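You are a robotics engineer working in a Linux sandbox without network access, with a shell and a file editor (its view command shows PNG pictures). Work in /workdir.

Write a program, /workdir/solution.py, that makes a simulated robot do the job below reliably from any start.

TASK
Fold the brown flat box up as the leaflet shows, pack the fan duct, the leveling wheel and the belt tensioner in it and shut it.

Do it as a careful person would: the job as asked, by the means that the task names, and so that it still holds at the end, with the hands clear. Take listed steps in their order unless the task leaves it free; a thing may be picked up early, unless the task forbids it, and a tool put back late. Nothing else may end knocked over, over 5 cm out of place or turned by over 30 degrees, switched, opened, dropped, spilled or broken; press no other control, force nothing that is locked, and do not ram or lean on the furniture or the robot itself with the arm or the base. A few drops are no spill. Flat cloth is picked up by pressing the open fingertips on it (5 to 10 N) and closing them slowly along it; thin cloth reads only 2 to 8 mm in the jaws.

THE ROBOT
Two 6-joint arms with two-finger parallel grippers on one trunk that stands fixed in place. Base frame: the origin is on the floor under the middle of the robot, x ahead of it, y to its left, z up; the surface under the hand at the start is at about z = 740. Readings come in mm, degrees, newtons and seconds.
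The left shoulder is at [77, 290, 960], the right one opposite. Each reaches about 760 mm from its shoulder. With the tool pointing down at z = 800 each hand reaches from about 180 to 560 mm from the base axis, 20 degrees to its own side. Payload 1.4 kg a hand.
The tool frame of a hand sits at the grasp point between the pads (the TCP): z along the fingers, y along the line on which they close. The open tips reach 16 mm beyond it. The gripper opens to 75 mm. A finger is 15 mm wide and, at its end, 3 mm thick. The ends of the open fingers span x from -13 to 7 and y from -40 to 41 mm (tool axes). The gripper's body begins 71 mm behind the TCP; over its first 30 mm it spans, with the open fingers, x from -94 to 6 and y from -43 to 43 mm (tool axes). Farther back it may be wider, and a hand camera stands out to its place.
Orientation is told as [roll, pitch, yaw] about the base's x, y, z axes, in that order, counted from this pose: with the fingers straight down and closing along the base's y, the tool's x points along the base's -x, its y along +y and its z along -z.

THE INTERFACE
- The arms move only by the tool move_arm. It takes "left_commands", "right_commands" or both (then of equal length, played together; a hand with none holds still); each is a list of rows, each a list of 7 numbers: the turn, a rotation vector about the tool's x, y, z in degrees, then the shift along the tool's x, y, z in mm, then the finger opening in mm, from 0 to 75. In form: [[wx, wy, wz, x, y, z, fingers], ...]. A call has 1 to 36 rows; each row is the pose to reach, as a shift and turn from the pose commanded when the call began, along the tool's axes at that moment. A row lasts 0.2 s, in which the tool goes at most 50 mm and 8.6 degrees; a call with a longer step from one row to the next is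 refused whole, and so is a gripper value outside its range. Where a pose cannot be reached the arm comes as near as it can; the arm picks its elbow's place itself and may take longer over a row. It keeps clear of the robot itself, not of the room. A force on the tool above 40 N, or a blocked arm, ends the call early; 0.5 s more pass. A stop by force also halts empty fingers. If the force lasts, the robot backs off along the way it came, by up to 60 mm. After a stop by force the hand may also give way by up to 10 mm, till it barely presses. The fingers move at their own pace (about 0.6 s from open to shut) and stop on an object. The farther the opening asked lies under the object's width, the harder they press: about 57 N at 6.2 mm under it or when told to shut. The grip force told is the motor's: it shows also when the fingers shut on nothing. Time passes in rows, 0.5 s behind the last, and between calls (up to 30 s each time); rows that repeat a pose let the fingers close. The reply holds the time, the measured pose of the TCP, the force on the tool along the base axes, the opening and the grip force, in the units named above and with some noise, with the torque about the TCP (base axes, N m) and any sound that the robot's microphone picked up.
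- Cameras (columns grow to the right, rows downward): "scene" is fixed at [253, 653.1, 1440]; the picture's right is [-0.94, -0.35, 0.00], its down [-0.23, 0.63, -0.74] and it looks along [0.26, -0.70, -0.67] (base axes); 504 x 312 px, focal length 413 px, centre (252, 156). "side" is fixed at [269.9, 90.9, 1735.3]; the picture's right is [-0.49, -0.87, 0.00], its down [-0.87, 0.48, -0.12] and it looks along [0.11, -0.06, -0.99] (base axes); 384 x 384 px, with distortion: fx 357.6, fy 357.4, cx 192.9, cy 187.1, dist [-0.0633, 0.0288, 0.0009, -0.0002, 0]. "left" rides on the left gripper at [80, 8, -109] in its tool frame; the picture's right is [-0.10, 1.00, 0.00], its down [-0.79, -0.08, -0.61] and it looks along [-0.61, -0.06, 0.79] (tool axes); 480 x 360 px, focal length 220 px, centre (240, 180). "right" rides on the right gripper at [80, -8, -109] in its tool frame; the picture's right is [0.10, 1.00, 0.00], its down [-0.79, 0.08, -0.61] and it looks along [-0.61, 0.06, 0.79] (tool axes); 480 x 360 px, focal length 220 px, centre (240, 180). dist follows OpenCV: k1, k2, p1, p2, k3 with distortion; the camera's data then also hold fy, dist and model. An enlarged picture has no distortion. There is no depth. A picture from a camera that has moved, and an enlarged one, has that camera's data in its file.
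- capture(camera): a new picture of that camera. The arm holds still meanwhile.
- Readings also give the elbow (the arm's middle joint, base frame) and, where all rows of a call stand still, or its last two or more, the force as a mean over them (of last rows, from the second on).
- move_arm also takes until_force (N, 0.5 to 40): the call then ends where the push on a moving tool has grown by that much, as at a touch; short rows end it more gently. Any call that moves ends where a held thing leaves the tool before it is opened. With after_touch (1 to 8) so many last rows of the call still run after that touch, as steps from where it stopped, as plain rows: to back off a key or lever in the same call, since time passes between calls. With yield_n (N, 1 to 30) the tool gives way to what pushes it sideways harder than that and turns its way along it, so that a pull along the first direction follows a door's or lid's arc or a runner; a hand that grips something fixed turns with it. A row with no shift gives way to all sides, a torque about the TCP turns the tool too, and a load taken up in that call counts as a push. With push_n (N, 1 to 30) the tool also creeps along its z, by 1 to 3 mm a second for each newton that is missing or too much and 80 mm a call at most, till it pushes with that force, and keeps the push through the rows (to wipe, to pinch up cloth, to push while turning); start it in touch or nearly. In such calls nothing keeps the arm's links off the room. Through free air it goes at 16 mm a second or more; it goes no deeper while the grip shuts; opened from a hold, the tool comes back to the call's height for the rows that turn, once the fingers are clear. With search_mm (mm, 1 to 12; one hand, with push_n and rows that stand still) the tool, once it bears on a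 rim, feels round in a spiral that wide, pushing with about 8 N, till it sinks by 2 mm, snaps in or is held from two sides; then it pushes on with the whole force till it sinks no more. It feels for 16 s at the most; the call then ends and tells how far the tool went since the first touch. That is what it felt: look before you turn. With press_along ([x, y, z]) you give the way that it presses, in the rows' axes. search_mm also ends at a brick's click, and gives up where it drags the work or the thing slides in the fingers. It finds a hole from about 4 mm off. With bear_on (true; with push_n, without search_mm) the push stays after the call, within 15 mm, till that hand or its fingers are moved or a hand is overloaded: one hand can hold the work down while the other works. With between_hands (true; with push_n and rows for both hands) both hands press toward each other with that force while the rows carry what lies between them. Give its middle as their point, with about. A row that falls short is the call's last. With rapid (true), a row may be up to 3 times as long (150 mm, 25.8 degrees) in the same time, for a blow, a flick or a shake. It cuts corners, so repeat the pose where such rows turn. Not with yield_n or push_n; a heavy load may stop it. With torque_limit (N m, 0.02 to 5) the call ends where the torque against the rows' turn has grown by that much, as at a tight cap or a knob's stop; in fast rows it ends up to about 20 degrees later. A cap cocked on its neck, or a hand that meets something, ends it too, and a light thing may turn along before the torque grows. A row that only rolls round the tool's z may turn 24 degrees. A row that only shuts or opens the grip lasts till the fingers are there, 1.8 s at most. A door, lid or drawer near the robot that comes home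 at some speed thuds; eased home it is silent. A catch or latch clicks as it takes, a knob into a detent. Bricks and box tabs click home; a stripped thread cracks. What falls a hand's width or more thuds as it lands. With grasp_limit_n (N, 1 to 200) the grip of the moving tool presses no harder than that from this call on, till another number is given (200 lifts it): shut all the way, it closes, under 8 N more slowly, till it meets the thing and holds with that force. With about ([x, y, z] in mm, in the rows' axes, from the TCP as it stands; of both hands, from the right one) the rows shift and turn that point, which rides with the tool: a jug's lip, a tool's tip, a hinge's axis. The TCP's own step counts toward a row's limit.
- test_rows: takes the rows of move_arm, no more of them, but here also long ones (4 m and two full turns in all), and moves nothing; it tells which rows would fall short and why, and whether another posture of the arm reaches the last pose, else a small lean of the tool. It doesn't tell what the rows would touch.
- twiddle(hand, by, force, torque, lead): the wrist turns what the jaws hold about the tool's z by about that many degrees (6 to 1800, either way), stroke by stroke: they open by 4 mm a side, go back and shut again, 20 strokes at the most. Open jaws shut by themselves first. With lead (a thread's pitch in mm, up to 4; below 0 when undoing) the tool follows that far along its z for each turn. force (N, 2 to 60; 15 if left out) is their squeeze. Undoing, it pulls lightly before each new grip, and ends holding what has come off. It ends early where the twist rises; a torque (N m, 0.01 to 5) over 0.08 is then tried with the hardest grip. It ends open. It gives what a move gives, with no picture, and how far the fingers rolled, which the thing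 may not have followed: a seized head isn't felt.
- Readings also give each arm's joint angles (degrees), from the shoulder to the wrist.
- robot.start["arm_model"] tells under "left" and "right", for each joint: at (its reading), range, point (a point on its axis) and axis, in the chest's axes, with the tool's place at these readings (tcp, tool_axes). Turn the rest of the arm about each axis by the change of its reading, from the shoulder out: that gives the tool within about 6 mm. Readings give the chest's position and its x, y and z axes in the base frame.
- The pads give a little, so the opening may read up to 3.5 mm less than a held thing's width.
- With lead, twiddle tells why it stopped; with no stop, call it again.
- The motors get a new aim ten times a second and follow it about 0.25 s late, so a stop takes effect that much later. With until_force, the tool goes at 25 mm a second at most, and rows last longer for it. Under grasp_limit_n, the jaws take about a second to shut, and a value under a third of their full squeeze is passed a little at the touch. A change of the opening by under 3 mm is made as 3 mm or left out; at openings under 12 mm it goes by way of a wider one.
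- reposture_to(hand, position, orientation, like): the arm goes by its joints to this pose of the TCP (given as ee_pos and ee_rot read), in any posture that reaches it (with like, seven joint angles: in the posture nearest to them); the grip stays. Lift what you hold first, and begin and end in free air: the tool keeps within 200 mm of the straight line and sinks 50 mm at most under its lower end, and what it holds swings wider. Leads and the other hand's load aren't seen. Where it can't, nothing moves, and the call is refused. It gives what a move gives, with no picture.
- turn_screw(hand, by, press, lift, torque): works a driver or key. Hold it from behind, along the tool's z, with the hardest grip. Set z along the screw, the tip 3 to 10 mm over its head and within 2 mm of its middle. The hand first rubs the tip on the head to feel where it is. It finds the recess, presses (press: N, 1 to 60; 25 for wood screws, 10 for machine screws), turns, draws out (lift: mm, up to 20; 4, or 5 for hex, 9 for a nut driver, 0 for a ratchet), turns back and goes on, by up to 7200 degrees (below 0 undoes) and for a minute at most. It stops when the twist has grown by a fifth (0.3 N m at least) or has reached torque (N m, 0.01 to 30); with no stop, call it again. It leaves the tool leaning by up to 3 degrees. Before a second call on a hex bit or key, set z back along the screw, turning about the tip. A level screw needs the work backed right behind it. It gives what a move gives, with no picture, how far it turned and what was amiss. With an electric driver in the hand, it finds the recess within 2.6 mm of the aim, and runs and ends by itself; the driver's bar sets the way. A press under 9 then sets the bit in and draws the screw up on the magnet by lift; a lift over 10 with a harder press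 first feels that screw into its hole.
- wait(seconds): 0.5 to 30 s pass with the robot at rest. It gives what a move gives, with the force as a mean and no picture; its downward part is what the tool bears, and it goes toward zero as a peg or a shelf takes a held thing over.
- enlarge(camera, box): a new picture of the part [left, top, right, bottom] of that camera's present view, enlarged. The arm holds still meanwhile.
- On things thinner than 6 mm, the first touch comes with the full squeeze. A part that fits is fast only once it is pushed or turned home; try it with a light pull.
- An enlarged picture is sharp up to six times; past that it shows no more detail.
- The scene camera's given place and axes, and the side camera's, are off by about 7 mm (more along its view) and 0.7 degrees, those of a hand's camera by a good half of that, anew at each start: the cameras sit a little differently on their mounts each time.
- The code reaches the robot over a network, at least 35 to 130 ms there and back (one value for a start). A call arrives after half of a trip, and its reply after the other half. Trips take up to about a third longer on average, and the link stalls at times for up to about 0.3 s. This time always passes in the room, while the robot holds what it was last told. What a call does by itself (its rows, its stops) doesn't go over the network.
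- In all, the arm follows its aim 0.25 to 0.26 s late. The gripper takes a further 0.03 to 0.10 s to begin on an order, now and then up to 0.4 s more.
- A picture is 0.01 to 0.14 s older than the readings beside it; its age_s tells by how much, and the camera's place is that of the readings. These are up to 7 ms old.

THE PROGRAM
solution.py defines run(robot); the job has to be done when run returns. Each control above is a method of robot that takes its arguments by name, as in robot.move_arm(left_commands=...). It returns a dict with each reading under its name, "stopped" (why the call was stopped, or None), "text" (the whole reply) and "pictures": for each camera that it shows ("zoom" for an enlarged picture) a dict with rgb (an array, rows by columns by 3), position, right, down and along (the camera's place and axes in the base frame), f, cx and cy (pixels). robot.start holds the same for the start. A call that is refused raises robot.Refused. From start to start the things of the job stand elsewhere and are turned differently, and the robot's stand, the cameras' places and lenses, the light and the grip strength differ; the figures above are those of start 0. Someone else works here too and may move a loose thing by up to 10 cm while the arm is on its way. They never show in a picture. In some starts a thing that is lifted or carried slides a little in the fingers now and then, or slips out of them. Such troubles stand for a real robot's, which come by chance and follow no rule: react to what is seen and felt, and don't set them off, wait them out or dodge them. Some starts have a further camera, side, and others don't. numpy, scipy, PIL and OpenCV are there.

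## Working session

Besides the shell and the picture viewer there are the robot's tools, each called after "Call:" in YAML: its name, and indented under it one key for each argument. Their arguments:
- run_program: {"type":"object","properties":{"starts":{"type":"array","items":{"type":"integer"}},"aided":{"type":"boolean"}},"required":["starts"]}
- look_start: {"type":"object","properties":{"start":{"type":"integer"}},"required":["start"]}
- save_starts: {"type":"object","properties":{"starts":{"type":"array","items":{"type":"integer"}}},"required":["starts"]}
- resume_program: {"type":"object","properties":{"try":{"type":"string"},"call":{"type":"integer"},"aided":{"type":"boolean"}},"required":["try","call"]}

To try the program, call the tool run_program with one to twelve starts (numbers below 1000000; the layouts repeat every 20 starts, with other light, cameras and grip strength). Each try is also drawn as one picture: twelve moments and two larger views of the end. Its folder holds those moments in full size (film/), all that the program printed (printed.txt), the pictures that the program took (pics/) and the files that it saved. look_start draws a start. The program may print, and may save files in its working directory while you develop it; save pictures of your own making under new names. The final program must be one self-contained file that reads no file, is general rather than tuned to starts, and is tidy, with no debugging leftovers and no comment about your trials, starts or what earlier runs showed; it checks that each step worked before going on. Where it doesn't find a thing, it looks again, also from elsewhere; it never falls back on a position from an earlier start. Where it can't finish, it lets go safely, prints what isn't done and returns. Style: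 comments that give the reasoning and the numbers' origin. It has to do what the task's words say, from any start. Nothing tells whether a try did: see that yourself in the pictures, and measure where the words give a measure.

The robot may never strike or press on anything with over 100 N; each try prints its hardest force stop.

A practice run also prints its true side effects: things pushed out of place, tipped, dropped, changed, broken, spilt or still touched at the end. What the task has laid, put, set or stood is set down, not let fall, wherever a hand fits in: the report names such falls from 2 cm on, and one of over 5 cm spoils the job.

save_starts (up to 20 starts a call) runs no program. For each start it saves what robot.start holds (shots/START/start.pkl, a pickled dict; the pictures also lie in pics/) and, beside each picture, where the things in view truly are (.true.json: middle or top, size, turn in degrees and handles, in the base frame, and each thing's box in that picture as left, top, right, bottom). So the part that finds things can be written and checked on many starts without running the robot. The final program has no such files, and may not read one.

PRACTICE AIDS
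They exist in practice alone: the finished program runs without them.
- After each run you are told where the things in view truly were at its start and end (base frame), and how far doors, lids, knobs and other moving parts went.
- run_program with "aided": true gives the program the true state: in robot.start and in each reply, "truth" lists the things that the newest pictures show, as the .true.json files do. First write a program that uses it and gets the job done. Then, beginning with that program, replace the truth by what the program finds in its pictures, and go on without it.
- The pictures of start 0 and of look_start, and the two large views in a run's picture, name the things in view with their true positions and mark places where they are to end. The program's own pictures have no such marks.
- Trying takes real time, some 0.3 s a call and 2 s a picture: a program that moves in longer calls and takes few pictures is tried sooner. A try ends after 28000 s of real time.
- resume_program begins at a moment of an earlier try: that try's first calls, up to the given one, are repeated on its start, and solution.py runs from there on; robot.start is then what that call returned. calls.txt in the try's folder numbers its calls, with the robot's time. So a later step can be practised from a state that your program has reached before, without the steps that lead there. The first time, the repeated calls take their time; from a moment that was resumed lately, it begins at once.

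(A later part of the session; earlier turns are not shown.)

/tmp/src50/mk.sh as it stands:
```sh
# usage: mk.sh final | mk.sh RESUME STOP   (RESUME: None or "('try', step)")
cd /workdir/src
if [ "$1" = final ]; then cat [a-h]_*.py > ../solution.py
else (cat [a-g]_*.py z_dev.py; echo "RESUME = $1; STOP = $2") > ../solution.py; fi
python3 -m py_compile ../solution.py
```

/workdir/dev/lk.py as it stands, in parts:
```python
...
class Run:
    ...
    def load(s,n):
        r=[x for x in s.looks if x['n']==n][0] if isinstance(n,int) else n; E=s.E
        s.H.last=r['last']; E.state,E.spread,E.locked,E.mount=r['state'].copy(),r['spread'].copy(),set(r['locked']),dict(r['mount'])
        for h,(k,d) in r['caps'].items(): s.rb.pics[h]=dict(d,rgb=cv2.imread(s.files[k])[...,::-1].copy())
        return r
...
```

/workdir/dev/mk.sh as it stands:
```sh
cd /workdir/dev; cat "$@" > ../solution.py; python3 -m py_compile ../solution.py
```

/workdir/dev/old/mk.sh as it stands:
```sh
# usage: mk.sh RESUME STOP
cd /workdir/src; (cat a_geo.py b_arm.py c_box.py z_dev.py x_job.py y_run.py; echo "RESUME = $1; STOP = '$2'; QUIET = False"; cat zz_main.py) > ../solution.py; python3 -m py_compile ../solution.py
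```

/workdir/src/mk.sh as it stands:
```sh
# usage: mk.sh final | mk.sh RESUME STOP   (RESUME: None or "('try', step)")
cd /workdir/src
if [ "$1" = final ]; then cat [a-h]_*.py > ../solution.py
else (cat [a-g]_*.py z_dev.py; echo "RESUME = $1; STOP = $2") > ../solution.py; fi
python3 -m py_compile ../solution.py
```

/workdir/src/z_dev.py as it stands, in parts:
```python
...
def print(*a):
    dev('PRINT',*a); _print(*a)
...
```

```bash
cd /workdir; python3 - <<'E'
import pickle,numpy as np
np.set_printoptions(precision=1,suppress=True,linewidth=200)
for run in ('072_start28','072_start37'):
  L=pickle.load(open(f'runs/{run}/log.pkl','rb'))['log']
  for e in L:
    p=np.array(e['last']['right_ee_pos'])
    if e['call']!='capture' and 'right_commands' in e['kw'] and np.linalg.norm(p-[330,-170,950])<40: print(run,e['n'],e['call'],p,e['last']['right_ee_rot'])
E
```

```text
072_start28 3 move_arm [ 329.7 -169.1  951.1] [0.3, -0.1, 0.0]
072_start28 65 move_arm [ 329.9 -166.9  948.9] [0.0, -0.1, -0.1]
072_start28 126 move_arm [ 330.6 -166.4  940.6] [2.3, -1.0, -1.0]
072_start28 203 move_arm [ 332.4 -166.5  940. ] [2.9, -0.9, -1.0]
072_start37 3 move_arm [ 332.1 -168.   949.6] [0.1, 0.2, 0.1]
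072_start37 65 move_arm [ 331.1 -167.2  947.2] [0.1, 0.1, 0.1]
072_start37 169 move_arm [ 328.3 -167.6  948.9] [-0.2, 0.5, 0.0]
072_start37 211 move_arm [ 330.6 -170.1  951.6] [-0.1, 0.6, 0.5]
072_start37 276 move_arm [ 327.7 -167.9  944.3] [-1.9, 0.8, -0.3]
072_start37 297 move_arm [ 330.1 -167.4  945.9] [-1.4, 0.3, -0.5]
```

```bash
cd /workdir; sh src/mk.sh None None; python3 dev/dry.py 1 11 2>&1 | tail -5
```

```text
  fold the right front ear in: [above:137] r clamp 2/17; [ear_in:143] r clamp 2/13; [ear_in:145] r clamp 1/11;
  fold the left front ear in: [ear_in:145] r slab 16;
  start the front wall: [start_front:188] r clamp 1/5;
  lock the front wall: [finger:248] r clamp 1/5;
  shut the lid: [shut:524] apart 32; [shut:532] apart 32;
```

Call:
run_program:
  starts: [21,41,48,31,26,43,44,45,47,50,57,59]
  aided: true

```text
start 21: the program ran to its end; ended at 579 s after 292 calls; force stops 0; side effects: none; picture: runs/074_start21/film.png
truly, at the start (base frame, mm): brown flat box middle [329.0, 150.0, 741.0], turned -106.0 degrees; fan duct middle [351.0, -102.0, 753.0], turned -106.0 degrees; brown flat box inside top [331.0, 149.0, 743.0], turned -106.0 degrees; leveling wheel middle [425.0, -132.0, 753.0], turned -112.0 degrees; belt tensioner middle [499.0, -162.0, 753.0], turned -120.0 degrees; brown flat box left side middle [357.0, 249.0, 741.0], turned to 0.0 degrees (shut 90.0, open 0.0); brown flat box left back ear middle [442.0, 225.0, 741.0], turned to 0.0 degrees (shut 90.0, open 0.0); brown flat box back wall middle [414.0, 126.0, 741.0], turned to -0.0 degrees (shut 90.0, open 0.0); brown flat box front wall middle [244.0, 174.0, 741.0], turned to -0.0 degrees (shut 90.0, open 0.0); brown flat box left front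 ear middle [271.0, 274.0, 741.0], turned to -0.0 degrees (shut 90.0, open 0.0); brown flat box wall top middle [220.0, 181.0, 741.0], turned to -0.0 degrees (shut 90.0, open 0.0); brown flat box inner wall middle [197.0, 188.0, 741.0], turned to 0.0 degrees (shut 90.0, open 0.0); brown flat box right side middle [301.0, 51.0, 741.0], turned to 0.0 degrees (shut 90.0, open 0.0); spares tray middle [425.0, -132.0, 744.0], turned -112.0 degrees; brown flat box left lid wing middle [522.0, 192.0, 741.0], turned to 0.0 degrees (shut 90.0, open 0.0); brown flat box right back ear middle [385.0, 27.0, 741.0], turned to 0.0 degrees (shut 90.0, open 0.0)
truly, at the end (base frame, mm): brown flat box middle [375.0, 147.0, 741.0], turned 17.0 degrees; fan duct middle [333.0, 164.0, 752.0], turned 18.0 degrees; brown flat box inside top [375.0, 148.0, 743.0], turned 17.0 degrees; leveling wheel middle [401.0, 184.0, 752.0], turned -58.0 degrees; belt tensioner middle [380.0, 130.0, 752.0], turned 18.0 degrees; spares tray middle [425.0, -132.0, 744.0], turned -112.0 degrees; brown flat box left front ear middle [342.0, 70.0, 763.0], turned to 89.5 degrees (shut 90.0, open 0.0); brown flat box back wall middle [355.0, 211.0, 763.0], turned to 87.3 degrees (shut 90.0, open 0.0); brown flat box wall top middle [394.0, 86.0, 784.0], turned to 93.6 degrees (shut 90.0, open 0.0); brown flat box left back ear middle [302.0, 190.0, 763.0], turned to 89.3 degrees (shut 90.0, open 0.0); brown flat box front wall middle [395.0, 83.0, 763.0], turned to 89.3 degrees (shut 90.0, open 0.0); brown flat box inner wall middle [393.0, 90.0, 763.0], turned to 85.4 degrees (shut 90.0, open 0.0); brown flat box lid flap middle [392.0, 94.0, 761.0], turned to 83.7 degrees (shut 90.0, open 0.0); brown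 flat box lid middle [373.0, 154.0, 781.0], turned to 95.7 degrees (shut 90.0, open 0.0); brown flat box left side middle [297.0, 122.0, 763.0], turned to 89.7 degrees (shut 90.0, open 0.0); brown flat box right front ear middle [446.0, 102.0, 762.0], turned to 89.6 degrees (shut 90.0, open 0.0)
truly, parts that move: brown flat box left side turns from 90 (shut) to 0 (open) degrees: 0 at the start, 0 to 138.9 on the way, 89.7 at the end; brown flat box left back ear turns from 90 (shut) to 0 (open) degrees: 0 at the start, -9.4 to 148.5 on the way, 89.3 at the end; brown flat box back wall turns from 90 (shut) to 0 (open) degrees: -0 at the start, -0 to 87.3 on the way, 87.3 at the end; brown flat box front wall turns from 90 (shut) to 0 (open) degrees: -0 at the start, -0.1 to 90.6 on the way, 89.3 at the end; brown flat box left front ear turns from 90 (shut) to 0 (open) degrees: -0 at the start, -9.5 to 129.9 on the way, 89.5 at the end; brown flat box wall top turns from 90 (shut) to 0 (open) degrees: -0 at the start, -0 to 97.4 on the way, 93.6 at the end; brown flat box inner wall turns from 90 (shut) to 0 (open) degrees: 0 at the start, -8.3 to 108.6 on the way, 85.4 at the end; brown flat box right side turns from 90 (shut) to 0 (open) degrees: 0 at the start, 0 to 142.2 on the way, 91.4 at the end
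The box is folded, packed and shut.

start 41: the program ran to its end; ended at 558 s after 286 calls; force stops 0; side effects: none; picture: runs/074_start41/film.png
truly, at the start (base frame, mm): brown flat box middle [329.0, 150.0, 741.0], turned -106.0 degrees; fan duct middle [351.0, -102.0, 753.0], turned -106.0 degrees; brown flat box inside top [331.0, 149.0, 743.0], turned -106.0 degrees; leveling wheel middle [425.0, -132.0, 753.0], turned -112.0 degrees; belt tensioner middle [499.0, -162.0, 753.0], turned -120.0 degrees; brown flat box left side middle [357.0, 249.0, 741.0], turned to 0.0 degrees (shut 90.0, open 0.0); brown flat box back wall middle [414.0, 126.0, 741.0], turned to -0.0 degrees (shut 90.0, open 0.0); brown flat box left back ear middle [442.0, 225.0, 741.0], turned to 0.0 degrees (shut 90.0, open 0.0); brown flat box front wall middle [244.0, 174.0, 741.0], turned to -0.0 degrees (shut 90.0, open 0.0); brown flat box left front ear middle [271.0, 274.0, 741.0], turned to -0.0 degrees (shut 90.0, open 0.0); brown flat box wall top middle [220.0, 181.0, 741.0], turned to -0.0 degrees (shut 90.0, open 0.0); brown flat box right side middle [301.0, 51.0, 741.0], turned to 0.0 degrees (shut 90.0, open 0.0); brown flat box inner wall middle [197.0, 188.0, 741.0], turned to 0.0 degrees (shut 90.0, open 0.0); brown flat box right back ear middle [385.0, 27.0, 741.0], turned to 0.0 degrees (shut 90.0, open 0.0); brown flat box lid middle [494.0, 103.0, 741.0], turned to -0.0 degrees (shut 90.0, open 0.0); brown flat box left lid wing middle [522.0, 192.0, 741.0], turned to 0.0 degrees (shut 90.0, open 0.0)
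truly, at the end (base frame, mm): brown flat box middle [366.0, 135.0, 741.0], turned 18.0 degrees; fan duct middle [326.0, 149.0, 752.0], turned 17.0 degrees; brown flat box inside top [366.0, 137.0, 743.0], turned 18.0 degrees; leveling wheel middle [396.0, 177.0, 752.0], turned -59.0 degrees; belt tensioner middle [373.0, 120.0, 752.0], turned 18.0 degrees; spares tray middle [425.0, -132.0, 744.0], turned -112.0 degrees; brown flat box left front ear middle [333.0, 58.0, 763.0], turned to 89.5 degrees (shut 90.0, open 0.0); brown flat box wall top middle [385.0, 75.0, 784.0], turned to 94.7 degrees (shut 90.0, open 0.0); brown flat box front wall middle [386.0, 72.0, 763.0], turned to 89.4 degrees (shut 90.0, open 0.0); brown flat box inner wall middle [384.0, 78.0, 763.0], turned to 84.3 degrees (shut 90.0, open 0.0); brown flat box back wall middle [346.0, 200.0, 763.0], turned to 87.3 degrees (shut 90.0, open 0.0); brown flat box lid flap middle [383.0, 83.0, 761.0], turned to 83.7 degrees (shut 90.0, open 0.0); brown flat box right back ear middle [402.0, 213.0, 763.0], turned to 89.4 degrees (shut 90.0, open 0.0); brown flat box left back ear middle [293.0, 179.0, 763.0], turned to 89.3 degrees (shut 90.0, open 0.0); brown flat box left side middle [288.0, 111.0, 763.0], turned to 89.8 degrees (shut 90.0, open 0.0); brown flat box right front ear middle [437.0, 91.0, 763.0], turned to 89.5 degrees (shut 90.0, open 0.0)
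truly, parts that move: brown flat box left side turns from 90 (shut) to 0 (open) degrees: 0 at the start, -0.1 to 136.6 on the way, 89.8 at the end; brown flat box back wall turns from 90 (shut) to 0 (open) degrees: -0 at the start, -0 to 87.3 on the way, 87.3 at the end; brown flat box left back ear turns from 90 (shut) to 0 (open) degrees: 0 at the start, -4.5 to 152.3 on the way, 89.3 at the end; brown flat box front wall turns from 90 (shut) to 0 (open) degrees: -0 at the start, -0.1 to 90.7 on the way, 89.4 at the end; brown flat box left front ear turns from 90 (shut) to 0 (open) degrees: -0 at the start, -4.5 to 127.9 on the way, 89.5 at the end; brown flat box wall top turns from 90 (shut) to 0 (open) degrees: -0 at the start, -0 to 98.2 on the way, 94.7 at the end; brown flat box right side turns from 90 (shut) to 0 (open) degrees: 0 at the start, 0 to 142.9 on the way, 89.9 at the end; brown flat box inner wall turns from 90 (shut) to 0 (open) degrees: 0 at the start, -8.5 to 108.3 on the way, 84.3 at the end
The box is folded, packed and shut.

start 48: the program ran to its end; ended at 584 s after 290 calls; force stops 0; side effects: none; picture: runs/074_start48/film.png
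truly, at the start (base frame, mm): brown flat box middle [449.0, 145.0, 741.0], turned -70.0 degrees; fan duct middle [446.0, -108.0, 753.0], turned -86.0 degrees; brown flat box inside top [451.0, 145.0, 743.0], turned -70.0 degrees; leveling wheel middle [526.0, -111.0, 753.0], turned -92.0 degrees; belt tensioner middle [606.0, -114.0, 753.0], turned -100.0 degrees; brown flat box left front ear middle [330.0, 212.0, 741.0], turned to -0.0 degrees (shut 90.0, open 0.0); brown flat box front wall middle [366.0, 115.0, 741.0], turned to -0.0 degrees (shut 90.0, open 0.0); brown flat box wall top middle [343.0, 107.0, 741.0], turned to -0.0 degrees (shut 90.0, open 0.0); brown flat box left side middle [415.0, 242.0, 741.0], turned to 0.0 degrees (shut 90.0, open 0.0); brown flat box inner wall middle [320.0, 99.0, 741.0], turned to 0.0 degrees (shut 90.0, open 0.0); brown flat box left back ear middle [497.0, 271.0, 741.0], turned to 0.0 degrees (shut 90.0, open 0.0); brown flat box right front ear middle [399.0, 18.0, 741.0], turned to -0.0 degrees (shut 90.0, open 0.0); brown flat box back wall middle [533.0, 174.0, 741.0], turned to -0.0 degrees (shut 90.0, open 0.0); brown flat box right side middle [484.0, 48.0, 741.0], turned to 0.0 degrees (shut 90.0, open 0.0); brown flat box right back ear middle [566.0, 77.0, 741.0], turned to 0.0 degrees (shut 90.0, open 0.0); brown flat box left lid wing middle [582.0, 291.0, 741.0], turned to 0.0 degrees (shut 90.0, open 0.0)
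truly, at the end (base frame, mm): brown flat box middle [376.0, 136.0, 741.0], turned 17.0 degrees; fan duct middle [337.0, 149.0, 752.0], turned 18.0 degrees; brown flat box inside top [375.0, 137.0, 743.0], turned 17.0 degrees; leveling wheel middle [403.0, 170.0, 752.0], turned -37.0 degrees; belt tensioner middle [382.0, 120.0, 752.0], turned 17.0 degrees; spares tray middle [526.0, -111.0, 744.0], turned -92.0 degrees; brown flat box left front ear middle [342.0, 59.0, 763.0], turned to 89.5 degrees (shut 90.0, open 0.0); brown flat box wall top middle [394.0, 75.0, 784.0], turned to 91.2 degrees (shut 90.0, open 0.0); brown flat box back wall middle [356.0, 200.0, 763.0], turned to 87.3 degrees (shut 90.0, open 0.0); brown flat box front wall middle [395.0, 72.0, 763.0], turned to 89.3 degrees (shut 90.0, open 0.0); brown flat box inner wall middle [393.0, 79.0, 763.0], turned to 87.9 degrees (shut 90.0, open 0.0); brown flat box left back ear middle [303.0, 180.0, 763.0], turned to 89.3 degrees (shut 90.0, open 0.0); brown flat box right back ear middle [412.0, 213.0, 763.0], turned to 89.4 degrees (shut 90.0, open 0.0); brown flat box lid flap middle [392.0, 83.0, 761.0], turned to 84.0 degrees (shut 90.0, open 0.0); brown flat box left side middle [298.0, 112.0, 763.0], turned to 89.7 degrees (shut 90.0, open 0.0); brown flat box right front ear middle [446.0, 91.0, 763.0], turned to 89.5 degrees (shut 90.0, open 0.0)
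truly, parts that move: brown flat box left front ear turns from 90 (shut) to 0 (open) degrees: -0 at the start, -13.4 to 130 on the way, 89.5 at the end; brown flat box front wall turns from 90 (shut) to 0 (open) degrees: -0 at the start, -0.1 to 91.6 on the way, 89.3 at the end; brown flat box wall top turns from 90 (shut) to 0 (open) degrees: -0 at the start, -0 to 97.2 on the way, 91.2 at the end; brown flat box left side turns from 90 (shut) to 0 (open) degrees: 0 at the start, -0.1 to 140.8 on the way, 89.7 at the end; brown flat box inner wall turns from 90 (shut) to 0 (open) degrees: 0 at the start, -8.3 to 110.1 on the way, 87.9 at the end; brown flat box left back ear turns from 90 (shut) to 0 (open) degrees: 0 at the start, -13.4 to 148.3 on the way, 89.3 at the end; brown flat box right front ear turns from 90 (shut) to 0 (open) degrees: -0 at the start, -9.4 to 129.9 on the way, 89.5 at the end; brown flat box back wall turns from 90 (shut) to 0 (open) degrees: -0 at the start, -0 to 88.3 on the way, 87.3 at the end
The box is folded, packed and shut.

start 31: the program ran to its end; ended at 599 s after 298 calls; force stops 0; side effects: none; picture: runs/074_start31/film.png
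truly, at the start (base frame, mm): brown flat box middle [392.0, 201.0, 741.0], turned -86.0 degrees; fan duct middle [371.0, -8.0, 753.0], turned -80.0 degrees; brown flat box inside top [393.0, 201.0, 743.0], turned -86.0 degrees; leveling wheel middle [450.0, -3.0, 753.0], turned -86.0 degrees; belt tensioner middle [530.0, 3.0, 753.0], turned -94.0 degrees; folded green t-shirt middle [330.0, -528.0, 750.0], turned -1.0 degrees; brown flat box front wall middle [303.0, 195.0, 741.0], turned to -0.0 degrees (shut 90.0, open 0.0); brown flat box wall top middle [279.0, 193.0, 741.0], turned to -0.0 degrees (shut 90.0, open 0.0); brown flat box left front ear middle [295.0, 298.0, 741.0], turned to -0.0 degrees (shut 90.0, open 0.0); brown flat box inner wall middle [254.0, 192.0, 741.0], turned to 0.0 degrees (shut 90.0, open 0.0); brown flat box left side middle [385.0, 304.0, 741.0], turned to 0.0 degrees (shut 90.0, open 0.0); brown flat box right front ear middle [308.0, 92.0, 741.0], turned to -0.0 degrees (shut 90.0, open 0.0); brown flat box right side middle [398.0, 98.0, 741.0], turned to 0.0 degrees (shut 90.0, open 0.0); brown flat box back wall middle [480.0, 206.0, 741.0], turned to -0.0 degrees (shut 90.0, open 0.0); brown flat box left back ear middle [472.0, 309.0, 741.0], turned to 0.0 degrees (shut 90.0, open 0.0); brown flat box right back ear middle [486.0, 104.0, 741.0], turned to 0.0 degrees (shut 90.0, open 0.0)
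truly, at the end (base frame, mm): brown flat box middle [372.0, 168.0, 741.0], turned 17.0 degrees; fan duct middle [332.0, 181.0, 752.0], turned 18.0 degrees; brown flat box inside top [371.0, 170.0, 743.0], turned 17.0 degrees; leveling wheel middle [398.0, 204.0, 752.0], turned -46.0 degrees; belt tensioner middle [378.0, 150.0, 752.0], turned 17.0 degrees; brown flat box back wall middle [351.0, 233.0, 763.0], turned to 87.3 degrees (shut 90.0, open 0.0); spares tray middle [450.0, -3.0, 744.0], turned -86.0 degrees; brown flat box left back ear middle [298.0, 212.0, 763.0], turned to 89.4 degrees (shut 90.0, open 0.0); brown flat box right back ear middle [407.0, 246.0, 763.0], turned to 89.4 degrees (shut 90.0, open 0.0); brown flat box left front ear middle [339.0, 91.0, 763.0], turned to 89.5 degrees (shut 90.0, open 0.0); brown flat box lid middle [369.0, 175.0, 781.0], turned to 95.8 degrees (shut 90.0, open 0.0); brown flat box wall top middle [391.0, 108.0, 784.0], turned to 91.5 degrees (shut 90.0, open 0.0); brown flat box front wall middle [392.0, 104.0, 763.0], turned to 89.3 degrees (shut 90.0, open 0.0); brown flat box inner wall middle [389.0, 111.0, 763.0], turned to 87.5 degrees (shut 90.0, open 0.0); brown flat box left lid wing middle [297.0, 150.0, 765.0], turned to 90.4 degrees (shut 90.0, open 0.0); brown flat box right lid wing middle [443.0, 196.0, 765.0], turned to 91.8 degrees (shut 90.0, open 0.0)
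truly, parts that move: brown flat box front wall turns from 90 (shut) to 0 (open) degrees: -0 at the start, -0 to 93.2 on the way, 89.3 at the end; brown flat box wall top turns from 90 (shut) to 0 (open) degrees: -0 at the start, -0 to 97.9 on the way, 91.5 at the end; brown flat box left front ear turns from 90 (shut) to 0 (open) degrees: -0 at the start, -7.7 to 132 on the way, 89.5 at the end; brown flat box inner wall turns from 90 (shut) to 0 (open) degrees: 0 at the start, -10.1 to 109.6 on the way, 87.5 at the end; brown flat box left side turns from 90 (shut) to 0 (open) degrees: 0 at the start, -0.1 to 138.1 on the way, 89.8 at the end; brown flat box right front ear turns from 90 (shut) to 0 (open) degrees: -0 at the start, -12.1 to 134.2 on the way, 89.5 at the end; brown flat box right side turns from 90 (shut) to 0 (open) degrees: 0 at the start, 0 to 140.2 on the way, 90.3 at the end; brown flat box back wall turns from 90 (shut) to 0 (open) degrees: -0 at the start, -0 to 87.4 on the way, 87.3 at the end
The box is folded, packed and shut.

start 26: the program ran to its end; ended at 557 s after 272 calls; force stops 0; side effects: none; picture: runs/074_start26/film.png
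truly, at the start (base frame, mm): brown flat box middle [343.0, 132.0, 741.0], turned -84.0 degrees; fan duct middle [331.0, -127.0, 753.0], turned -74.0 degrees; brown flat box inside top [345.0, 132.0, 743.0], turned -84.0 degrees; leveling wheel middle [410.0, -113.0, 753.0], turned -80.0 degrees; belt tensioner middle [489.0, -100.0, 753.0], turned -88.0 degrees; folded green t-shirt middle [280.0, -628.0, 750.0], turned -1.0 degrees; brown flat box front wall middle [256.0, 123.0, 741.0], turned to -0.0 degrees (shut 90.0, open 0.0); brown flat box wall top middle [231.0, 121.0, 741.0], turned to -0.0 degrees (shut 90.0, open 0.0); brown flat box left side middle [333.0, 235.0, 741.0], turned to 0.0 degrees (shut 90.0, open 0.0); brown flat box left front ear middle [243.0, 225.0, 741.0], turned to -0.0 degrees (shut 90.0, open 0.0); brown flat box inner wall middle [206.0, 118.0, 741.0], turned to 0.0 degrees (shut 90.0, open 0.0); brown flat box right side middle [354.0, 29.0, 741.0], turned to 0.0 degrees (shut 90.0, open 0.0); brown flat box back wall middle [431.0, 141.0, 741.0], turned to -0.0 degrees (shut 90.0, open 0.0); brown flat box right front ear middle [264.0, 20.0, 741.0], turned to -0.0 degrees (shut 90.0, open 0.0); brown flat box left back ear middle [420.0, 243.0, 741.0], turned to 0.0 degrees (shut 90.0, open 0.0); brown flat box right back ear middle [441.0, 39.0, 741.0], turned to 0.0 degrees (shut 90.0, open 0.0)
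truly, at the end (base frame, mm): brown flat box middle [372.0, 137.0, 741.0], turned 18.0 degrees; fan duct middle [331.0, 151.0, 752.0], turned 18.0 degrees; brown flat box inside top [372.0, 139.0, 743.0], turned 18.0 degrees; leveling wheel middle [397.0, 170.0, 752.0], turned -30.0 degrees; belt tensioner middle [378.0, 119.0, 752.0], turned 18.0 degrees; spares tray middle [410.0, -113.0, 744.0], turned -80.0 degrees; brown flat box left front ear middle [340.0, 60.0, 763.0], turned to 89.5 degrees (shut 90.0, open 0.0); brown flat box wall top middle [392.0, 77.0, 784.0], turned to 91.9 degrees (shut 90.0, open 0.0); brown flat box back wall middle [351.0, 202.0, 763.0], turned to 87.3 degrees (shut 90.0, open 0.0); brown flat box front wall middle [393.0, 74.0, 763.0], turned to 89.4 degrees (shut 90.0, open 0.0); brown flat box right back ear middle [407.0, 215.0, 763.0], turned to 89.4 degrees (shut 90.0, open 0.0); brown flat box inner wall middle [391.0, 80.0, 763.0], turned to 88.1 degrees (shut 90.0, open 0.0); brown flat box left back ear middle [298.0, 180.0, 763.0], turned to 89.3 degrees (shut 90.0, open 0.0); brown flat box lid flap middle [389.0, 85.0, 761.0], turned to 82.5 degrees (shut 90.0, open 0.0); brown flat box left side middle [295.0, 112.0, 763.0], turned to 89.8 degrees (shut 90.0, open 0.0); brown flat box right front ear middle [444.0, 94.0, 763.0], turned to 89.5 degrees (shut 90.0, open 0.0)
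truly, parts that move: brown flat box front wall turns from 90 (shut) to 0 (open) degrees: -0 at the start, -0.1 to 91 on the way, 89.4 at the end; brown flat box wall top turns from 90 (shut) to 0 (open) degrees: -0 at the start, -0 to 97.4 on the way, 91.9 at the end; brown flat box left side turns from 90 (shut) to 0 (open) degrees: 0 at the start, -0.1 to 138.8 on the way, 89.8 at the end; brown flat box left front ear turns from 90 (shut) to 0 (open) degrees: -0 at the start, -9.2 to 130.7 on the way, 89.5 at the end; brown flat box inner wall turns from 90 (shut) to 0 (open) degrees: 0 at the start, -8.1 to 110 on the way, 88.1 at the end; brown flat box right side turns from 90 (shut) to 0 (open) degrees: 0 at the start, 0 to 140.7 on the way, 90.1 at the end; brown flat box back wall turns from 90 (shut) to 0 (open) degrees: -0 at the start, -0 to 87.8 on the way, 87.3 at the end; brown flat box right front ear turns from 90 (shut) to 0 (open) degrees: -0 at the start, -13.2 to 131 on the way, 89.5 at the end
The box is folded, packed and shut.

start 43: the program ran to its end; ended at 594 s after 304 calls; force stops 0; side effects: none; picture: runs/074_start43/film.png
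truly, at the start (base frame, mm): brown flat box middle [326.0, 135.0, 741.0], turned -78.0 degrees; fan duct middle [326.0, -135.0, 753.0], turned -89.0 degrees; brown flat box inside top [328.0, 135.0, 743.0], turned -78.0 degrees; leveling wheel middle [406.0, -142.0, 753.0], turned -95.0 degrees; belt tensioner middle [485.0, -148.0, 753.0], turned -103.0 degrees; spares tray middle [406.0, -142.0, 744.0], turned -95.0 degrees; brown flat box front wall middle [239.0, 117.0, 741.0], turned to -0.0 degrees (shut 90.0, open 0.0); brown flat box wall top middle [215.0, 112.0, 741.0], turned to -0.0 degrees (shut 90.0, open 0.0); brown flat box right front ear middle [258.0, 16.0, 741.0], turned to -0.0 degrees (shut 90.0, open 0.0); brown flat box inner wall middle [191.0, 107.0, 741.0], turned to 0.0 degrees (shut 90.0, open 0.0); brown flat box right side middle [346.0, 34.0, 741.0], turned to 0.0 degrees (shut 90.0, open 0.0); brown flat box left front ear middle [217.0, 218.0, 741.0], turned to -0.0 degrees (shut 90.0, open 0.0); brown flat box left side middle [305.0, 236.0, 741.0], turned to 0.0 degrees (shut 90.0, open 0.0); brown flat box back wall middle [412.0, 152.0, 741.0], turned to -0.0 degrees (shut 90.0, open 0.0); brown flat box right back ear middle [432.0, 51.0, 741.0], turned to 0.0 degrees (shut 90.0, open 0.0); brown flat box left back ear middle [391.0, 253.0, 741.0], turned to 0.0 degrees (shut 90.0, open 0.0)
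truly, at the end (base frame, mm): brown flat box middle [372.0, 139.0, 741.0], turned 19.0 degrees; fan duct middle [332.0, 151.0, 752.0], turned 19.0 degrees; brown flat box inside top [372.0, 141.0, 743.0], turned 19.0 degrees; leveling wheel middle [399.0, 178.0, 752.0], turned -41.0 degrees; belt tensioner middle [378.0, 123.0, 752.0], turned 21.0 degrees; spares tray middle [406.0, -142.0, 744.0], turned -95.0 degrees; brown flat box left front ear middle [341.0, 62.0, 763.0], turned to 89.5 degrees (shut 90.0, open 0.0); brown flat box back wall middle [350.0, 203.0, 763.0], turned to 87.3 degrees (shut 90.0, open 0.0); brown flat box wall top middle [393.0, 79.0, 784.0], turned to 91.0 degrees (shut 90.0, open 0.0); brown flat box right back ear middle [406.0, 218.0, 763.0], turned to 89.4 degrees (shut 90.0, open 0.0); brown flat box left back ear middle [297.0, 181.0, 763.0], turned to 89.3 degrees (shut 90.0, open 0.0); brown flat box front wall middle [394.0, 76.0, 763.0], turned to 89.3 degrees (shut 90.0, open 0.0); brown flat box inner wall middle [392.0, 83.0, 763.0], turned to 88.1 degrees (shut 90.0, open 0.0); brown flat box lid flap middle [390.0, 87.0, 761.0], turned to 84.0 degrees (shut 90.0, open 0.0); brown flat box lid middle [370.0, 146.0, 781.0], turned to 95.5 degrees (shut 90.0, open 0.0); brown flat box left side middle [295.0, 113.0, 763.0], turned to 89.7 degrees (shut 90.0, open 0.0)
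truly, parts that move: brown flat box front wall turns from 90 (shut) to 0 (open) degrees: -0 at the start, -0.1 to 90.6 on the way, 89.3 at the end; brown flat box wall top turns from 90 (shut) to 0 (open) degrees: -0 at the start, -0 to 97.3 on the way, 91 at the end; brown flat box right front ear turns from 90 (shut) to 0 (open) degrees: -0 at the start, -12.9 to 134 on the way, 89.5 at the end; brown flat box inner wall turns from 90 (shut) to 0 (open) degrees: 0 at the start, -8.9 to 107.7 on the way, 88.1 at the end; brown flat box right side turns from 90 (shut) to 0 (open) degrees: 0 at the start, -0.1 to 140.5 on the way, 90.4 at the end; brown flat box left front ear turns from 90 (shut) to 0 (open) degrees: -0 at the start, -10.8 to 130.5 on the way, 89.5 at the end; brown flat box left side turns from 90 (shut) to 0 (open) degrees: 0 at the start, 0 to 139.5 on the way, 89.7 at the end; brown flat box back wall turns from 90 (shut) to 0 (open) degrees: -0 at the start, -0 to 87.7 on the way, 87.3 at the end
The box is folded, packed and shut.

start 44: the program ran to its end; ended at 546 s after 280 calls; force stops 0; side effects: none; picture: runs/074_start44/film.png
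truly, at the start (base frame, mm): brown flat box middle [377.0, 76.0, 741.0], turned -93.0 degrees; fan duct middle [403.0, -149.0, 753.0], turned -83.0 degrees; brown flat box inside top [379.0, 76.0, 743.0], turned -93.0 degrees; leveling wheel middle [483.0, -149.0, 753.0], turned -89.0 degrees; belt tensioner middle [563.0, -148.0, 753.0], turned -97.0 degrees; spares tray middle [483.0, -149.0, 744.0], turned -89.0 degrees; brown flat box wall top middle [264.0, 83.0, 741.0], turned to -0.0 degrees (shut 90.0, open 0.0); brown flat box front wall middle [289.0, 81.0, 741.0], turned to -0.0 degrees (shut 90.0, open 0.0); brown flat box inner wall middle [240.0, 84.0, 741.0], turned to 0.0 degrees (shut 90.0, open 0.0); brown flat box right front ear middle [282.0, -22.0, 741.0], turned to -0.0 degrees (shut 90.0, open 0.0); brown flat box right side middle [372.0, -27.0, 741.0], turned to 0.0 degrees (shut 90.0, open 0.0); brown flat box left front ear middle [293.0, 184.0, 741.0], turned to -0.0 degrees (shut 90.0, open 0.0); brown flat box left side middle [383.0, 179.0, 741.0], turned to 0.0 degrees (shut 90.0, open 0.0); brown flat box right back ear middle [459.0, -31.0, 741.0], turned to 0.0 degrees (shut 90.0, open 0.0); brown flat box back wall middle [466.0, 72.0, 741.0], turned to -0.0 degrees (shut 90.0, open 0.0); brown flat box left back ear middle [470.0, 175.0, 741.0], turned to 0.0 degrees (shut 90.0, open 0.0)
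truly, at the end (base frame, mm): brown flat box middle [370.0, 132.0, 741.0], turned 17.0 degrees; fan duct middle [330.0, 148.0, 752.0], turned 18.0 degrees; brown flat box inside top [369.0, 134.0, 743.0], turned 17.0 degrees; leveling wheel middle [396.0, 169.0, 752.0], turned -31.0 degrees; belt tensioner middle [376.0, 114.0, 752.0], turned 17.0 degrees; spares tray middle [483.0, -149.0, 744.0], turned -89.0 degrees; brown flat box left front ear middle [336.0, 56.0, 763.0], turned to 89.5 degrees (shut 90.0, open 0.0); brown flat box wall top middle [389.0, 72.0, 784.0], turned to 92.9 degrees (shut 90.0, open 0.0); brown flat box front wall middle [390.0, 69.0, 763.0], turned to 89.3 degrees (shut 90.0, open 0.0); brown flat box inner wall middle [387.0, 75.0, 763.0], turned to 86.2 degrees (shut 90.0, open 0.0); brown flat box back wall middle [350.0, 197.0, 763.0], turned to 87.3 degrees (shut 90.0, open 0.0); brown flat box lid flap middle [386.0, 80.0, 761.0], turned to 83.8 degrees (shut 90.0, open 0.0); brown flat box right back ear middle [406.0, 210.0, 763.0], turned to 89.3 degrees (shut 90.0, open 0.0); brown flat box left back ear middle [296.0, 176.0, 763.0], turned to 89.3 degrees (shut 90.0, open 0.0); brown flat box right front ear middle [441.0, 88.0, 763.0], turned to 89.5 degrees (shut 90.0, open 0.0); brown flat box left side middle [292.0, 108.0, 763.0], turned to 89.7 degrees (shut 90.0, open 0.0)
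truly, parts that move: brown flat box wall top turns from 90 (shut) to 0 (open) degrees: -0 at the start, -0 to 97.4 on the way, 92.9 at the end; brown flat box front wall turns from 90 (shut) to 0 (open) degrees: -0 at the start, -0.1 to 91.2 on the way, 89.3 at the end; brown flat box inner wall turns from 90 (shut) to 0 (open) degrees: 0 at the start, -8.4 to 102.1 on the way, 86.2 at the end; brown flat box right front ear turns from 90 (shut) to 0 (open) degrees: -0 at the start, -16.9 to 131.8 on the way, 89.5 at the end; brown flat box right side turns from 90 (shut) to 0 (open) degrees: 0 at the start, 0 to 142.1 on the way, 89.8 at the end; brown flat box left front ear turns from 90 (shut) to 0 (open) degrees: -0 at the start, -11.8 to 132.7 on the way, 89.5 at the end; brown flat box left side turns from 90 (shut) to 0 (open) degrees: 0 at the start, -0.1 to 140 on the way, 89.7 at the end; brown flat box right back ear turns from 90 (shut) to 0 (open) degrees: 0 at the start, -16.9 to 147.6 on the way, 89.3 at the end
The box is folded, packed and shut.

start 45: the program ran to its end; ended at 609 s after 304 calls; force stops 0; side effects: none; picture: runs/074_start45/film.png
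truly, at the start (base frame, mm): brown flat box middle [346.0, 157.0, 741.0], turned -84.0 degrees; fan duct middle [330.0, -105.0, 753.0], turned -98.0 degrees; brown flat box inside top [347.0, 157.0, 743.0], turned -84.0 degrees; leveling wheel middle [407.0, -125.0, 753.0], turned -104.0 degrees; belt tensioner middle [485.0, -144.0, 753.0], turned -112.0 degrees; spares tray middle [407.0, -125.0, 744.0], turned -104.0 degrees; brown flat box right front ear middle [267.0, 45.0, 741.0], turned to -0.0 degrees (shut 90.0, open 0.0); brown flat box right side middle [357.0, 55.0, 741.0], turned to 0.0 degrees (shut 90.0, open 0.0); brown flat box front wall middle [258.0, 148.0, 741.0], turned to -0.0 degrees (shut 90.0, open 0.0); brown flat box wall top middle [233.0, 145.0, 741.0], turned to -0.0 degrees (shut 90.0, open 0.0); brown flat box inner wall middle [209.0, 143.0, 741.0], turned to 0.0 degrees (shut 90.0, open 0.0); brown flat box left front ear middle [245.0, 250.0, 741.0], turned to -0.0 degrees (shut 90.0, open 0.0); brown flat box left side middle [335.0, 260.0, 741.0], turned to 0.0 degrees (shut 90.0, open 0.0); brown flat box right back ear middle [444.0, 64.0, 741.0], turned to 0.0 degrees (shut 90.0, open 0.0); brown flat box back wall middle [433.0, 167.0, 741.0], turned to -0.0 degrees (shut 90.0, open 0.0); brown flat box left back ear middle [422.0, 269.0, 741.0], turned to 0.0 degrees (shut 90.0, open 0.0)
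truly, at the end (base frame, mm): brown flat box middle [369.0, 143.0, 741.0], turned 18.0 degrees; fan duct middle [330.0, 156.0, 752.0], turned 18.0 degrees; brown flat box inside top [369.0, 144.0, 743.0], turned 18.0 degrees; leveling wheel middle [394.0, 172.0, 752.0], turned -65.0 degrees; belt tensioner middle [377.0, 126.0, 752.0], turned 18.0 degrees; spares tray middle [407.0, -125.0, 744.0], turned -104.0 degrees; brown flat box left front ear middle [337.0, 66.0, 763.0], turned to 89.5 degrees (shut 90.0, open 0.0); brown flat box wall top middle [389.0, 82.0, 784.0], turned to 92.3 degrees (shut 90.0, open 0.0); brown flat box back wall middle [349.0, 207.0, 763.0], turned to 87.3 degrees (shut 90.0, open 0.0); brown flat box front wall middle [390.0, 79.0, 763.0], turned to 89.3 degrees (shut 90.0, open 0.0); brown flat box right back ear middle [405.0, 221.0, 763.0], turned to 89.3 degrees (shut 90.0, open 0.0); brown flat box left back ear middle [296.0, 186.0, 763.0], turned to 89.3 degrees (shut 90.0, open 0.0); brown flat box inner wall middle [387.0, 86.0, 763.0], turned to 86.8 degrees (shut 90.0, open 0.0); brown flat box lid flap middle [386.0, 90.0, 761.0], turned to 83.8 degrees (shut 90.0, open 0.0); brown flat box left side middle [292.0, 118.0, 763.0], turned to 89.7 degrees (shut 90.0, open 0.0); brown flat box lid middle [367.0, 150.0, 781.0], turned to 95.7 degrees (shut 90.0, open 0.0)
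truly, parts that move: brown flat box right front ear turns from 90 (shut) to 0 (open) degrees: -0 at the start, -13.1 to 134.7 on the way, 89.5 at the end; brown flat box right side turns from 90 (shut) to 0 (open) degrees: 0 at the start, 0 to 140.6 on the way, 89.9 at the end; brown flat box front wall turns from 90 (shut) to 0 (open) degrees: -0 at the start, -0.1 to 90.5 on the way, 89.3 at the end; brown flat box wall top turns from 90 (shut) to 0 (open) degrees: -0 at the start, -0 to 97.6 on the way, 92.3 at the end; brown flat box inner wall turns from 90 (shut) to 0 (open) degrees: 0 at the start, -8.3 to 104.8 on the way, 86.8 at the end; brown flat box left front ear turns from 90 (shut) to 0 (open) degrees: -0 at the start, -10.9 to 133.7 on the way, 89.5 at the end; brown flat box left side turns from 90 (shut) to 0 (open) degrees: 0 at the start, -0.1 to 139.6 on the way, 89.7 at the end; brown flat box right back ear turns from 90 (shut) to 0 (open) degrees: 0 at the start, -13.1 to 147.3 on the way, 89.3 at the end
pack the leveling wheel: the leveling wheel is not in the fingers
The box is folded, packed and shut.

start 47: the program ran to its end; ended at 575 s after 294 calls; force stops 0; side effects: none; picture: runs/074_start47/film.png
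truly, at the start (base frame, mm): brown flat box middle [425.0, 127.0, 741.0], turned -101.0 degrees; fan duct middle [427.0, -137.0, 753.0], turned -78.0 degrees; brown flat box inside top [427.0, 127.0, 743.0], turned -101.0 degrees; leveling wheel middle [506.0, -128.0, 753.0], turned -84.0 degrees; belt tensioner middle [586.0, -120.0, 753.0], turned -92.0 degrees; brown flat box wall top middle [314.0, 150.0, 741.0], turned to -0.0 degrees (shut 90.0, open 0.0); brown flat box inner wall middle [290.0, 154.0, 741.0], turned to 0.0 degrees (shut 90.0, open 0.0); brown flat box front wall middle [338.0, 145.0, 741.0], turned to -0.0 degrees (shut 90.0, open 0.0); brown flat box right front ear middle [316.0, 44.0, 741.0], turned to -0.0 degrees (shut 90.0, open 0.0); brown flat box left front ear middle [357.0, 246.0, 741.0], turned to -0.0 degrees (shut 90.0, open 0.0); brown flat box right side middle [405.0, 26.0, 741.0], turned to 0.0 degrees (shut 90.0, open 0.0); brown flat box left side middle [445.0, 229.0, 741.0], turned to 0.0 degrees (shut 90.0, open 0.0); folded green t-shirt middle [380.0, -628.0, 750.0], turned -1.0 degrees; brown flat box back wall middle [512.0, 110.0, 741.0], turned to -0.0 degrees (shut 90.0, open 0.0); brown flat box right back ear middle [491.0, 9.0, 741.0], turned to 0.0 degrees (shut 90.0, open 0.0); brown flat box left back ear middle [531.0, 211.0, 741.0], turned to 0.0 degrees (shut 90.0, open 0.0)
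truly, at the end (base frame, mm): brown flat box middle [374.0, 142.0, 741.0], turned 17.0 degrees; fan duct middle [333.0, 155.0, 752.0], turned 16.0 degrees; brown flat box inside top [374.0, 144.0, 743.0], turned 17.0 degrees; leveling wheel middle [401.0, 178.0, 752.0], turned -28.0 degrees; belt tensioner middle [378.0, 124.0, 752.0], turned 15.0 degrees; spares tray middle [506.0, -128.0, 744.0], turned -84.0 degrees; brown flat box left front ear middle [341.0, 66.0, 763.0], turned to 89.5 degrees (shut 90.0, open 0.0); brown flat box back wall middle [355.0, 207.0, 763.0], turned to 87.3 degrees (shut 90.0, open 0.0); brown flat box wall top middle [393.0, 81.0, 784.0], turned to 91.8 degrees (shut 90.0, open 0.0); brown flat box left back ear middle [301.0, 186.0, 763.0], turned to 89.3 degrees (shut 90.0, open 0.0); brown flat box right back ear middle [410.0, 219.0, 763.0], turned to 89.4 degrees (shut 90.0, open 0.0); brown flat box front wall middle [394.0, 78.0, 763.0], turned to 89.3 degrees (shut 90.0, open 0.0); brown flat box inner wall middle [392.0, 85.0, 763.0], turned to 87.3 degrees (shut 90.0, open 0.0); brown flat box lid flap middle [390.0, 89.0, 761.0], turned to 83.7 degrees (shut 90.0, open 0.0); brown flat box lid middle [372.0, 149.0, 781.0], turned to 95.8 degrees (shut 90.0, open 0.0); brown flat box left side middle [296.0, 118.0, 763.0], turned to 89.8 degrees (shut 90.0, open 0.0)
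truly, parts that move: brown flat box wall top turns from 90 (shut) to 0 (open) degrees: -0 at the start, -0 to 97.3 on the way, 91.8 at the end; brown flat box inner wall turns from 90 (shut) to 0 (open) degrees: 0 at the start, -8.2 to 104 on the way, 87.3 at the end; brown flat box front wall turns from 90 (shut) to 0 (open) degrees: -0 at the start, -0.1 to 90.9 on the way, 89.3 at the end; brown flat box right front ear turns from 90 (shut) to 0 (open) degrees: -0 at the start, -12.4 to 127 on the way, 89.5 at the end; brown flat box left front ear turns from 90 (shut) to 0 (open) degrees: -0 at the start, -8.1 to 131.9 on the way, 89.5 at the end; brown flat box right side turns from 90 (shut) to 0 (open) degrees: 0 at the start, 0 to 140.3 on the way, 90.4 at the end; brown flat box left side turns from 90 (shut) to 0 (open) degrees: 0 at the start, -0.1 to 138.3 on the way, 89.8 at the end; brown flat box back wall turns from 90 (shut) to 0 (open) degrees: -0 at the start, -0 to 87.3 on the way, 87.3 at the end
The box is folded, packed and shut.

start 50: the program ran to its end; ended at 594 s after 295 calls; force stops 0; side effects: none; picture: runs/074_start50/film.png
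truly, at the start (base frame, mm): brown flat box middle [450.0, 88.0, 741.0], turned -96.0 degrees; fan duct middle [430.0, -179.0, 753.0], turned -94.0 degrees; brown flat box inside top [452.0, 88.0, 743.0], turned -96.0 degrees; leveling wheel middle [509.0, -193.0, 753.0], turned -100.0 degrees; belt tensioner middle [587.0, -207.0, 753.0], turned -108.0 degrees; brown flat box inner wall middle [314.0, 103.0, 741.0], turned to 0.0 degrees (shut 90.0, open 0.0); brown flat box wall top middle [338.0, 100.0, 741.0], turned to -0.0 degrees (shut 90.0, open 0.0); brown flat box front wall middle [363.0, 98.0, 741.0], turned to -0.0 degrees (shut 90.0, open 0.0); brown flat box left front ear middle [372.0, 200.0, 741.0], turned to -0.0 degrees (shut 90.0, open 0.0); brown flat box right front ear middle [349.0, -5.0, 741.0], turned to -0.0 degrees (shut 90.0, open 0.0); brown flat box left side middle [462.0, 191.0, 741.0], turned to 0.0 degrees (shut 90.0, open 0.0); brown flat box right side middle [439.0, -15.0, 741.0], turned to 0.0 degrees (shut 90.0, open 0.0); brown flat box back wall middle [538.0, 78.0, 741.0], turned to -0.0 degrees (shut 90.0, open 0.0); brown flat box left back ear middle [549.0, 181.0, 741.0], turned to 0.0 degrees (shut 90.0, open 0.0); brown flat box right back ear middle [526.0, -24.0, 741.0], turned to 0.0 degrees (shut 90.0, open 0.0); spares tray middle [509.0, -193.0, 744.0], turned -100.0 degrees
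truly, at the end (base frame, mm): brown flat box middle [376.0, 142.0, 741.0], turned 18.0 degrees; fan duct middle [336.0, 154.0, 752.0], turned 17.0 degrees; brown flat box inside top [375.0, 144.0, 743.0], turned 18.0 degrees; leveling wheel middle [400.0, 179.0, 752.0], turned -30.0 degrees; belt tensioner middle [384.0, 123.0, 752.0], turned 18.0 degrees; spares tray middle [509.0, -193.0, 744.0], turned -100.0 degrees; brown flat box left front ear middle [344.0, 65.0, 763.0], turned to 89.5 degrees (shut 90.0, open 0.0); brown flat box back wall middle [355.0, 206.0, 763.0], turned to 87.3 degrees (shut 90.0, open 0.0); brown flat box wall top middle [396.0, 82.0, 784.0], turned to 91.3 degrees (shut 90.0, open 0.0); brown flat box right back ear middle [410.0, 220.0, 763.0], turned to 89.4 degrees (shut 90.0, open 0.0); brown flat box left back ear middle [302.0, 184.0, 763.0], turned to 89.3 degrees (shut 90.0, open 0.0); brown flat box front wall middle [397.0, 78.0, 763.0], turned to 89.3 degrees (shut 90.0, open 0.0); brown flat box inner wall middle [395.0, 85.0, 763.0], turned to 87.8 degrees (shut 90.0, open 0.0); brown flat box lid flap middle [393.0, 90.0, 761.0], turned to 83.7 degrees (shut 90.0, open 0.0); brown flat box lid middle [374.0, 149.0, 781.0], turned to 95.8 degrees (shut 90.0, open 0.0); brown flat box left side middle [299.0, 116.0, 763.0], turned to 89.8 degrees (shut 90.0, open 0.0)
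truly, parts that move: brown flat box inner wall turns from 90 (shut) to 0 (open) degrees: 0 at the start, -8.8 to 107.2 on the way, 87.8 at the end; brown flat box wall top turns from 90 (shut) to 0 (open) degrees: -0 at the start, -0 to 97.2 on the way, 91.3 at the end; brown flat box front wall turns from 90 (shut) to 0 (open) degrees: -0 at the start, -0.1 to 90.7 on the way, 89.3 at the end; brown flat box left front ear turns from 90 (shut) to 0 (open) degrees: -0 at the start, -8.3 to 134.1 on the way, 89.5 at the end; brown flat box right front ear turns from 90 (shut) to 0 (open) degrees: -0 at the start, -10.6 to 129.8 on the way, 89.5 at the end; brown flat box left side turns from 90 (shut) to 0 (open) degrees: 0 at the start, -0.1 to 138.4 on the way, 89.8 at the end; brown flat box right side turns from 90 (shut) to 0 (open) degrees: 0 at the start, 0 to 139.5 on the way, 90.2 at the end; brown flat box back wall turns from 90 (shut) to 0 (open) degrees: -0 at the start, -0 to 87.3 on the way, 87.3 at the end
The box is folded, packed and shut.

start 57: the program ran to its end; ended at 590 s after 285 calls; force stops 0; side effects: none; picture: runs/074_start57/film.png
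truly, at the start (base frame, mm): brown flat box middle [448.0, 136.0, 741.0], turned -71.0 degrees; fan duct middle [449.0, -100.0, 753.0], turned -106.0 degrees; brown flat box inside top [450.0, 137.0, 743.0], turned -71.0 degrees; leveling wheel middle [523.0, -130.0, 753.0], turned -112.0 degrees; belt tensioner middle [597.0, -159.0, 753.0], turned -120.0 degrees; brown flat box inner wall middle [318.0, 92.0, 741.0], turned to 0.0 degrees (shut 90.0, open 0.0); brown flat box wall top middle [341.0, 100.0, 741.0], turned to -0.0 degrees (shut 90.0, open 0.0); brown flat box front wall middle [365.0, 108.0, 741.0], turned to -0.0 degrees (shut 90.0, open 0.0); brown flat box left front ear middle [330.0, 205.0, 741.0], turned to -0.0 degrees (shut 90.0, open 0.0); folded green t-shirt middle [380.0, -628.0, 750.0], turned -1.0 degrees; brown flat box right front ear middle [396.0, 10.0, 741.0], turned to -0.0 degrees (shut 90.0, open 0.0); brown flat box left side middle [415.0, 234.0, 741.0], turned to 0.0 degrees (shut 90.0, open 0.0); brown flat box right side middle [481.0, 38.0, 741.0], turned to 0.0 degrees (shut 90.0, open 0.0); brown flat box back wall middle [532.0, 164.0, 741.0], turned to -0.0 degrees (shut 90.0, open 0.0); brown flat box left back ear middle [498.0, 262.0, 741.0], turned to 0.0 degrees (shut 90.0, open 0.0); brown flat box right back ear middle [564.0, 67.0, 741.0], turned to 0.0 degrees (shut 90.0, open 0.0)
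truly, at the end (base frame, mm): brown flat box middle [372.0, 136.0, 741.0], turned 18.0 degrees; fan duct middle [332.0, 148.0, 752.0], turned 17.0 degrees; brown flat box inside top [372.0, 138.0, 743.0], turned 18.0 degrees; leveling wheel middle [398.0, 171.0, 752.0], turned -54.0 degrees; belt tensioner middle [381.0, 118.0, 752.0], turned 18.0 degrees; spares tray middle [523.0, -130.0, 744.0], turned -112.0 degrees; brown flat box left front ear middle [340.0, 59.0, 763.0], turned to 89.5 degrees (shut 90.0, open 0.0); brown flat box wall top middle [392.0, 76.0, 784.0], turned to 92.5 degrees (shut 90.0, open 0.0); brown flat box back wall middle [351.0, 201.0, 763.0], turned to 87.3 degrees (shut 90.0, open 0.0); brown flat box front wall middle [393.0, 73.0, 763.0], turned to 89.3 degrees (shut 90.0, open 0.0); brown flat box inner wall middle [390.0, 79.0, 763.0], turned to 86.6 degrees (shut 90.0, open 0.0); brown flat box right back ear middle [407.0, 214.0, 763.0], turned to 89.4 degrees (shut 90.0, open 0.0); brown flat box left back ear middle [298.0, 179.0, 763.0], turned to 89.3 degrees (shut 90.0, open 0.0); brown flat box lid flap middle [389.0, 84.0, 761.0], turned to 83.9 degrees (shut 90.0, open 0.0); brown flat box left side middle [294.0, 111.0, 763.0], turned to 89.7 degrees (shut 90.0, open 0.0); brown flat box right front ear middle [443.0, 92.0, 763.0], turned to 89.5 degrees (shut 90.0, open 0.0)
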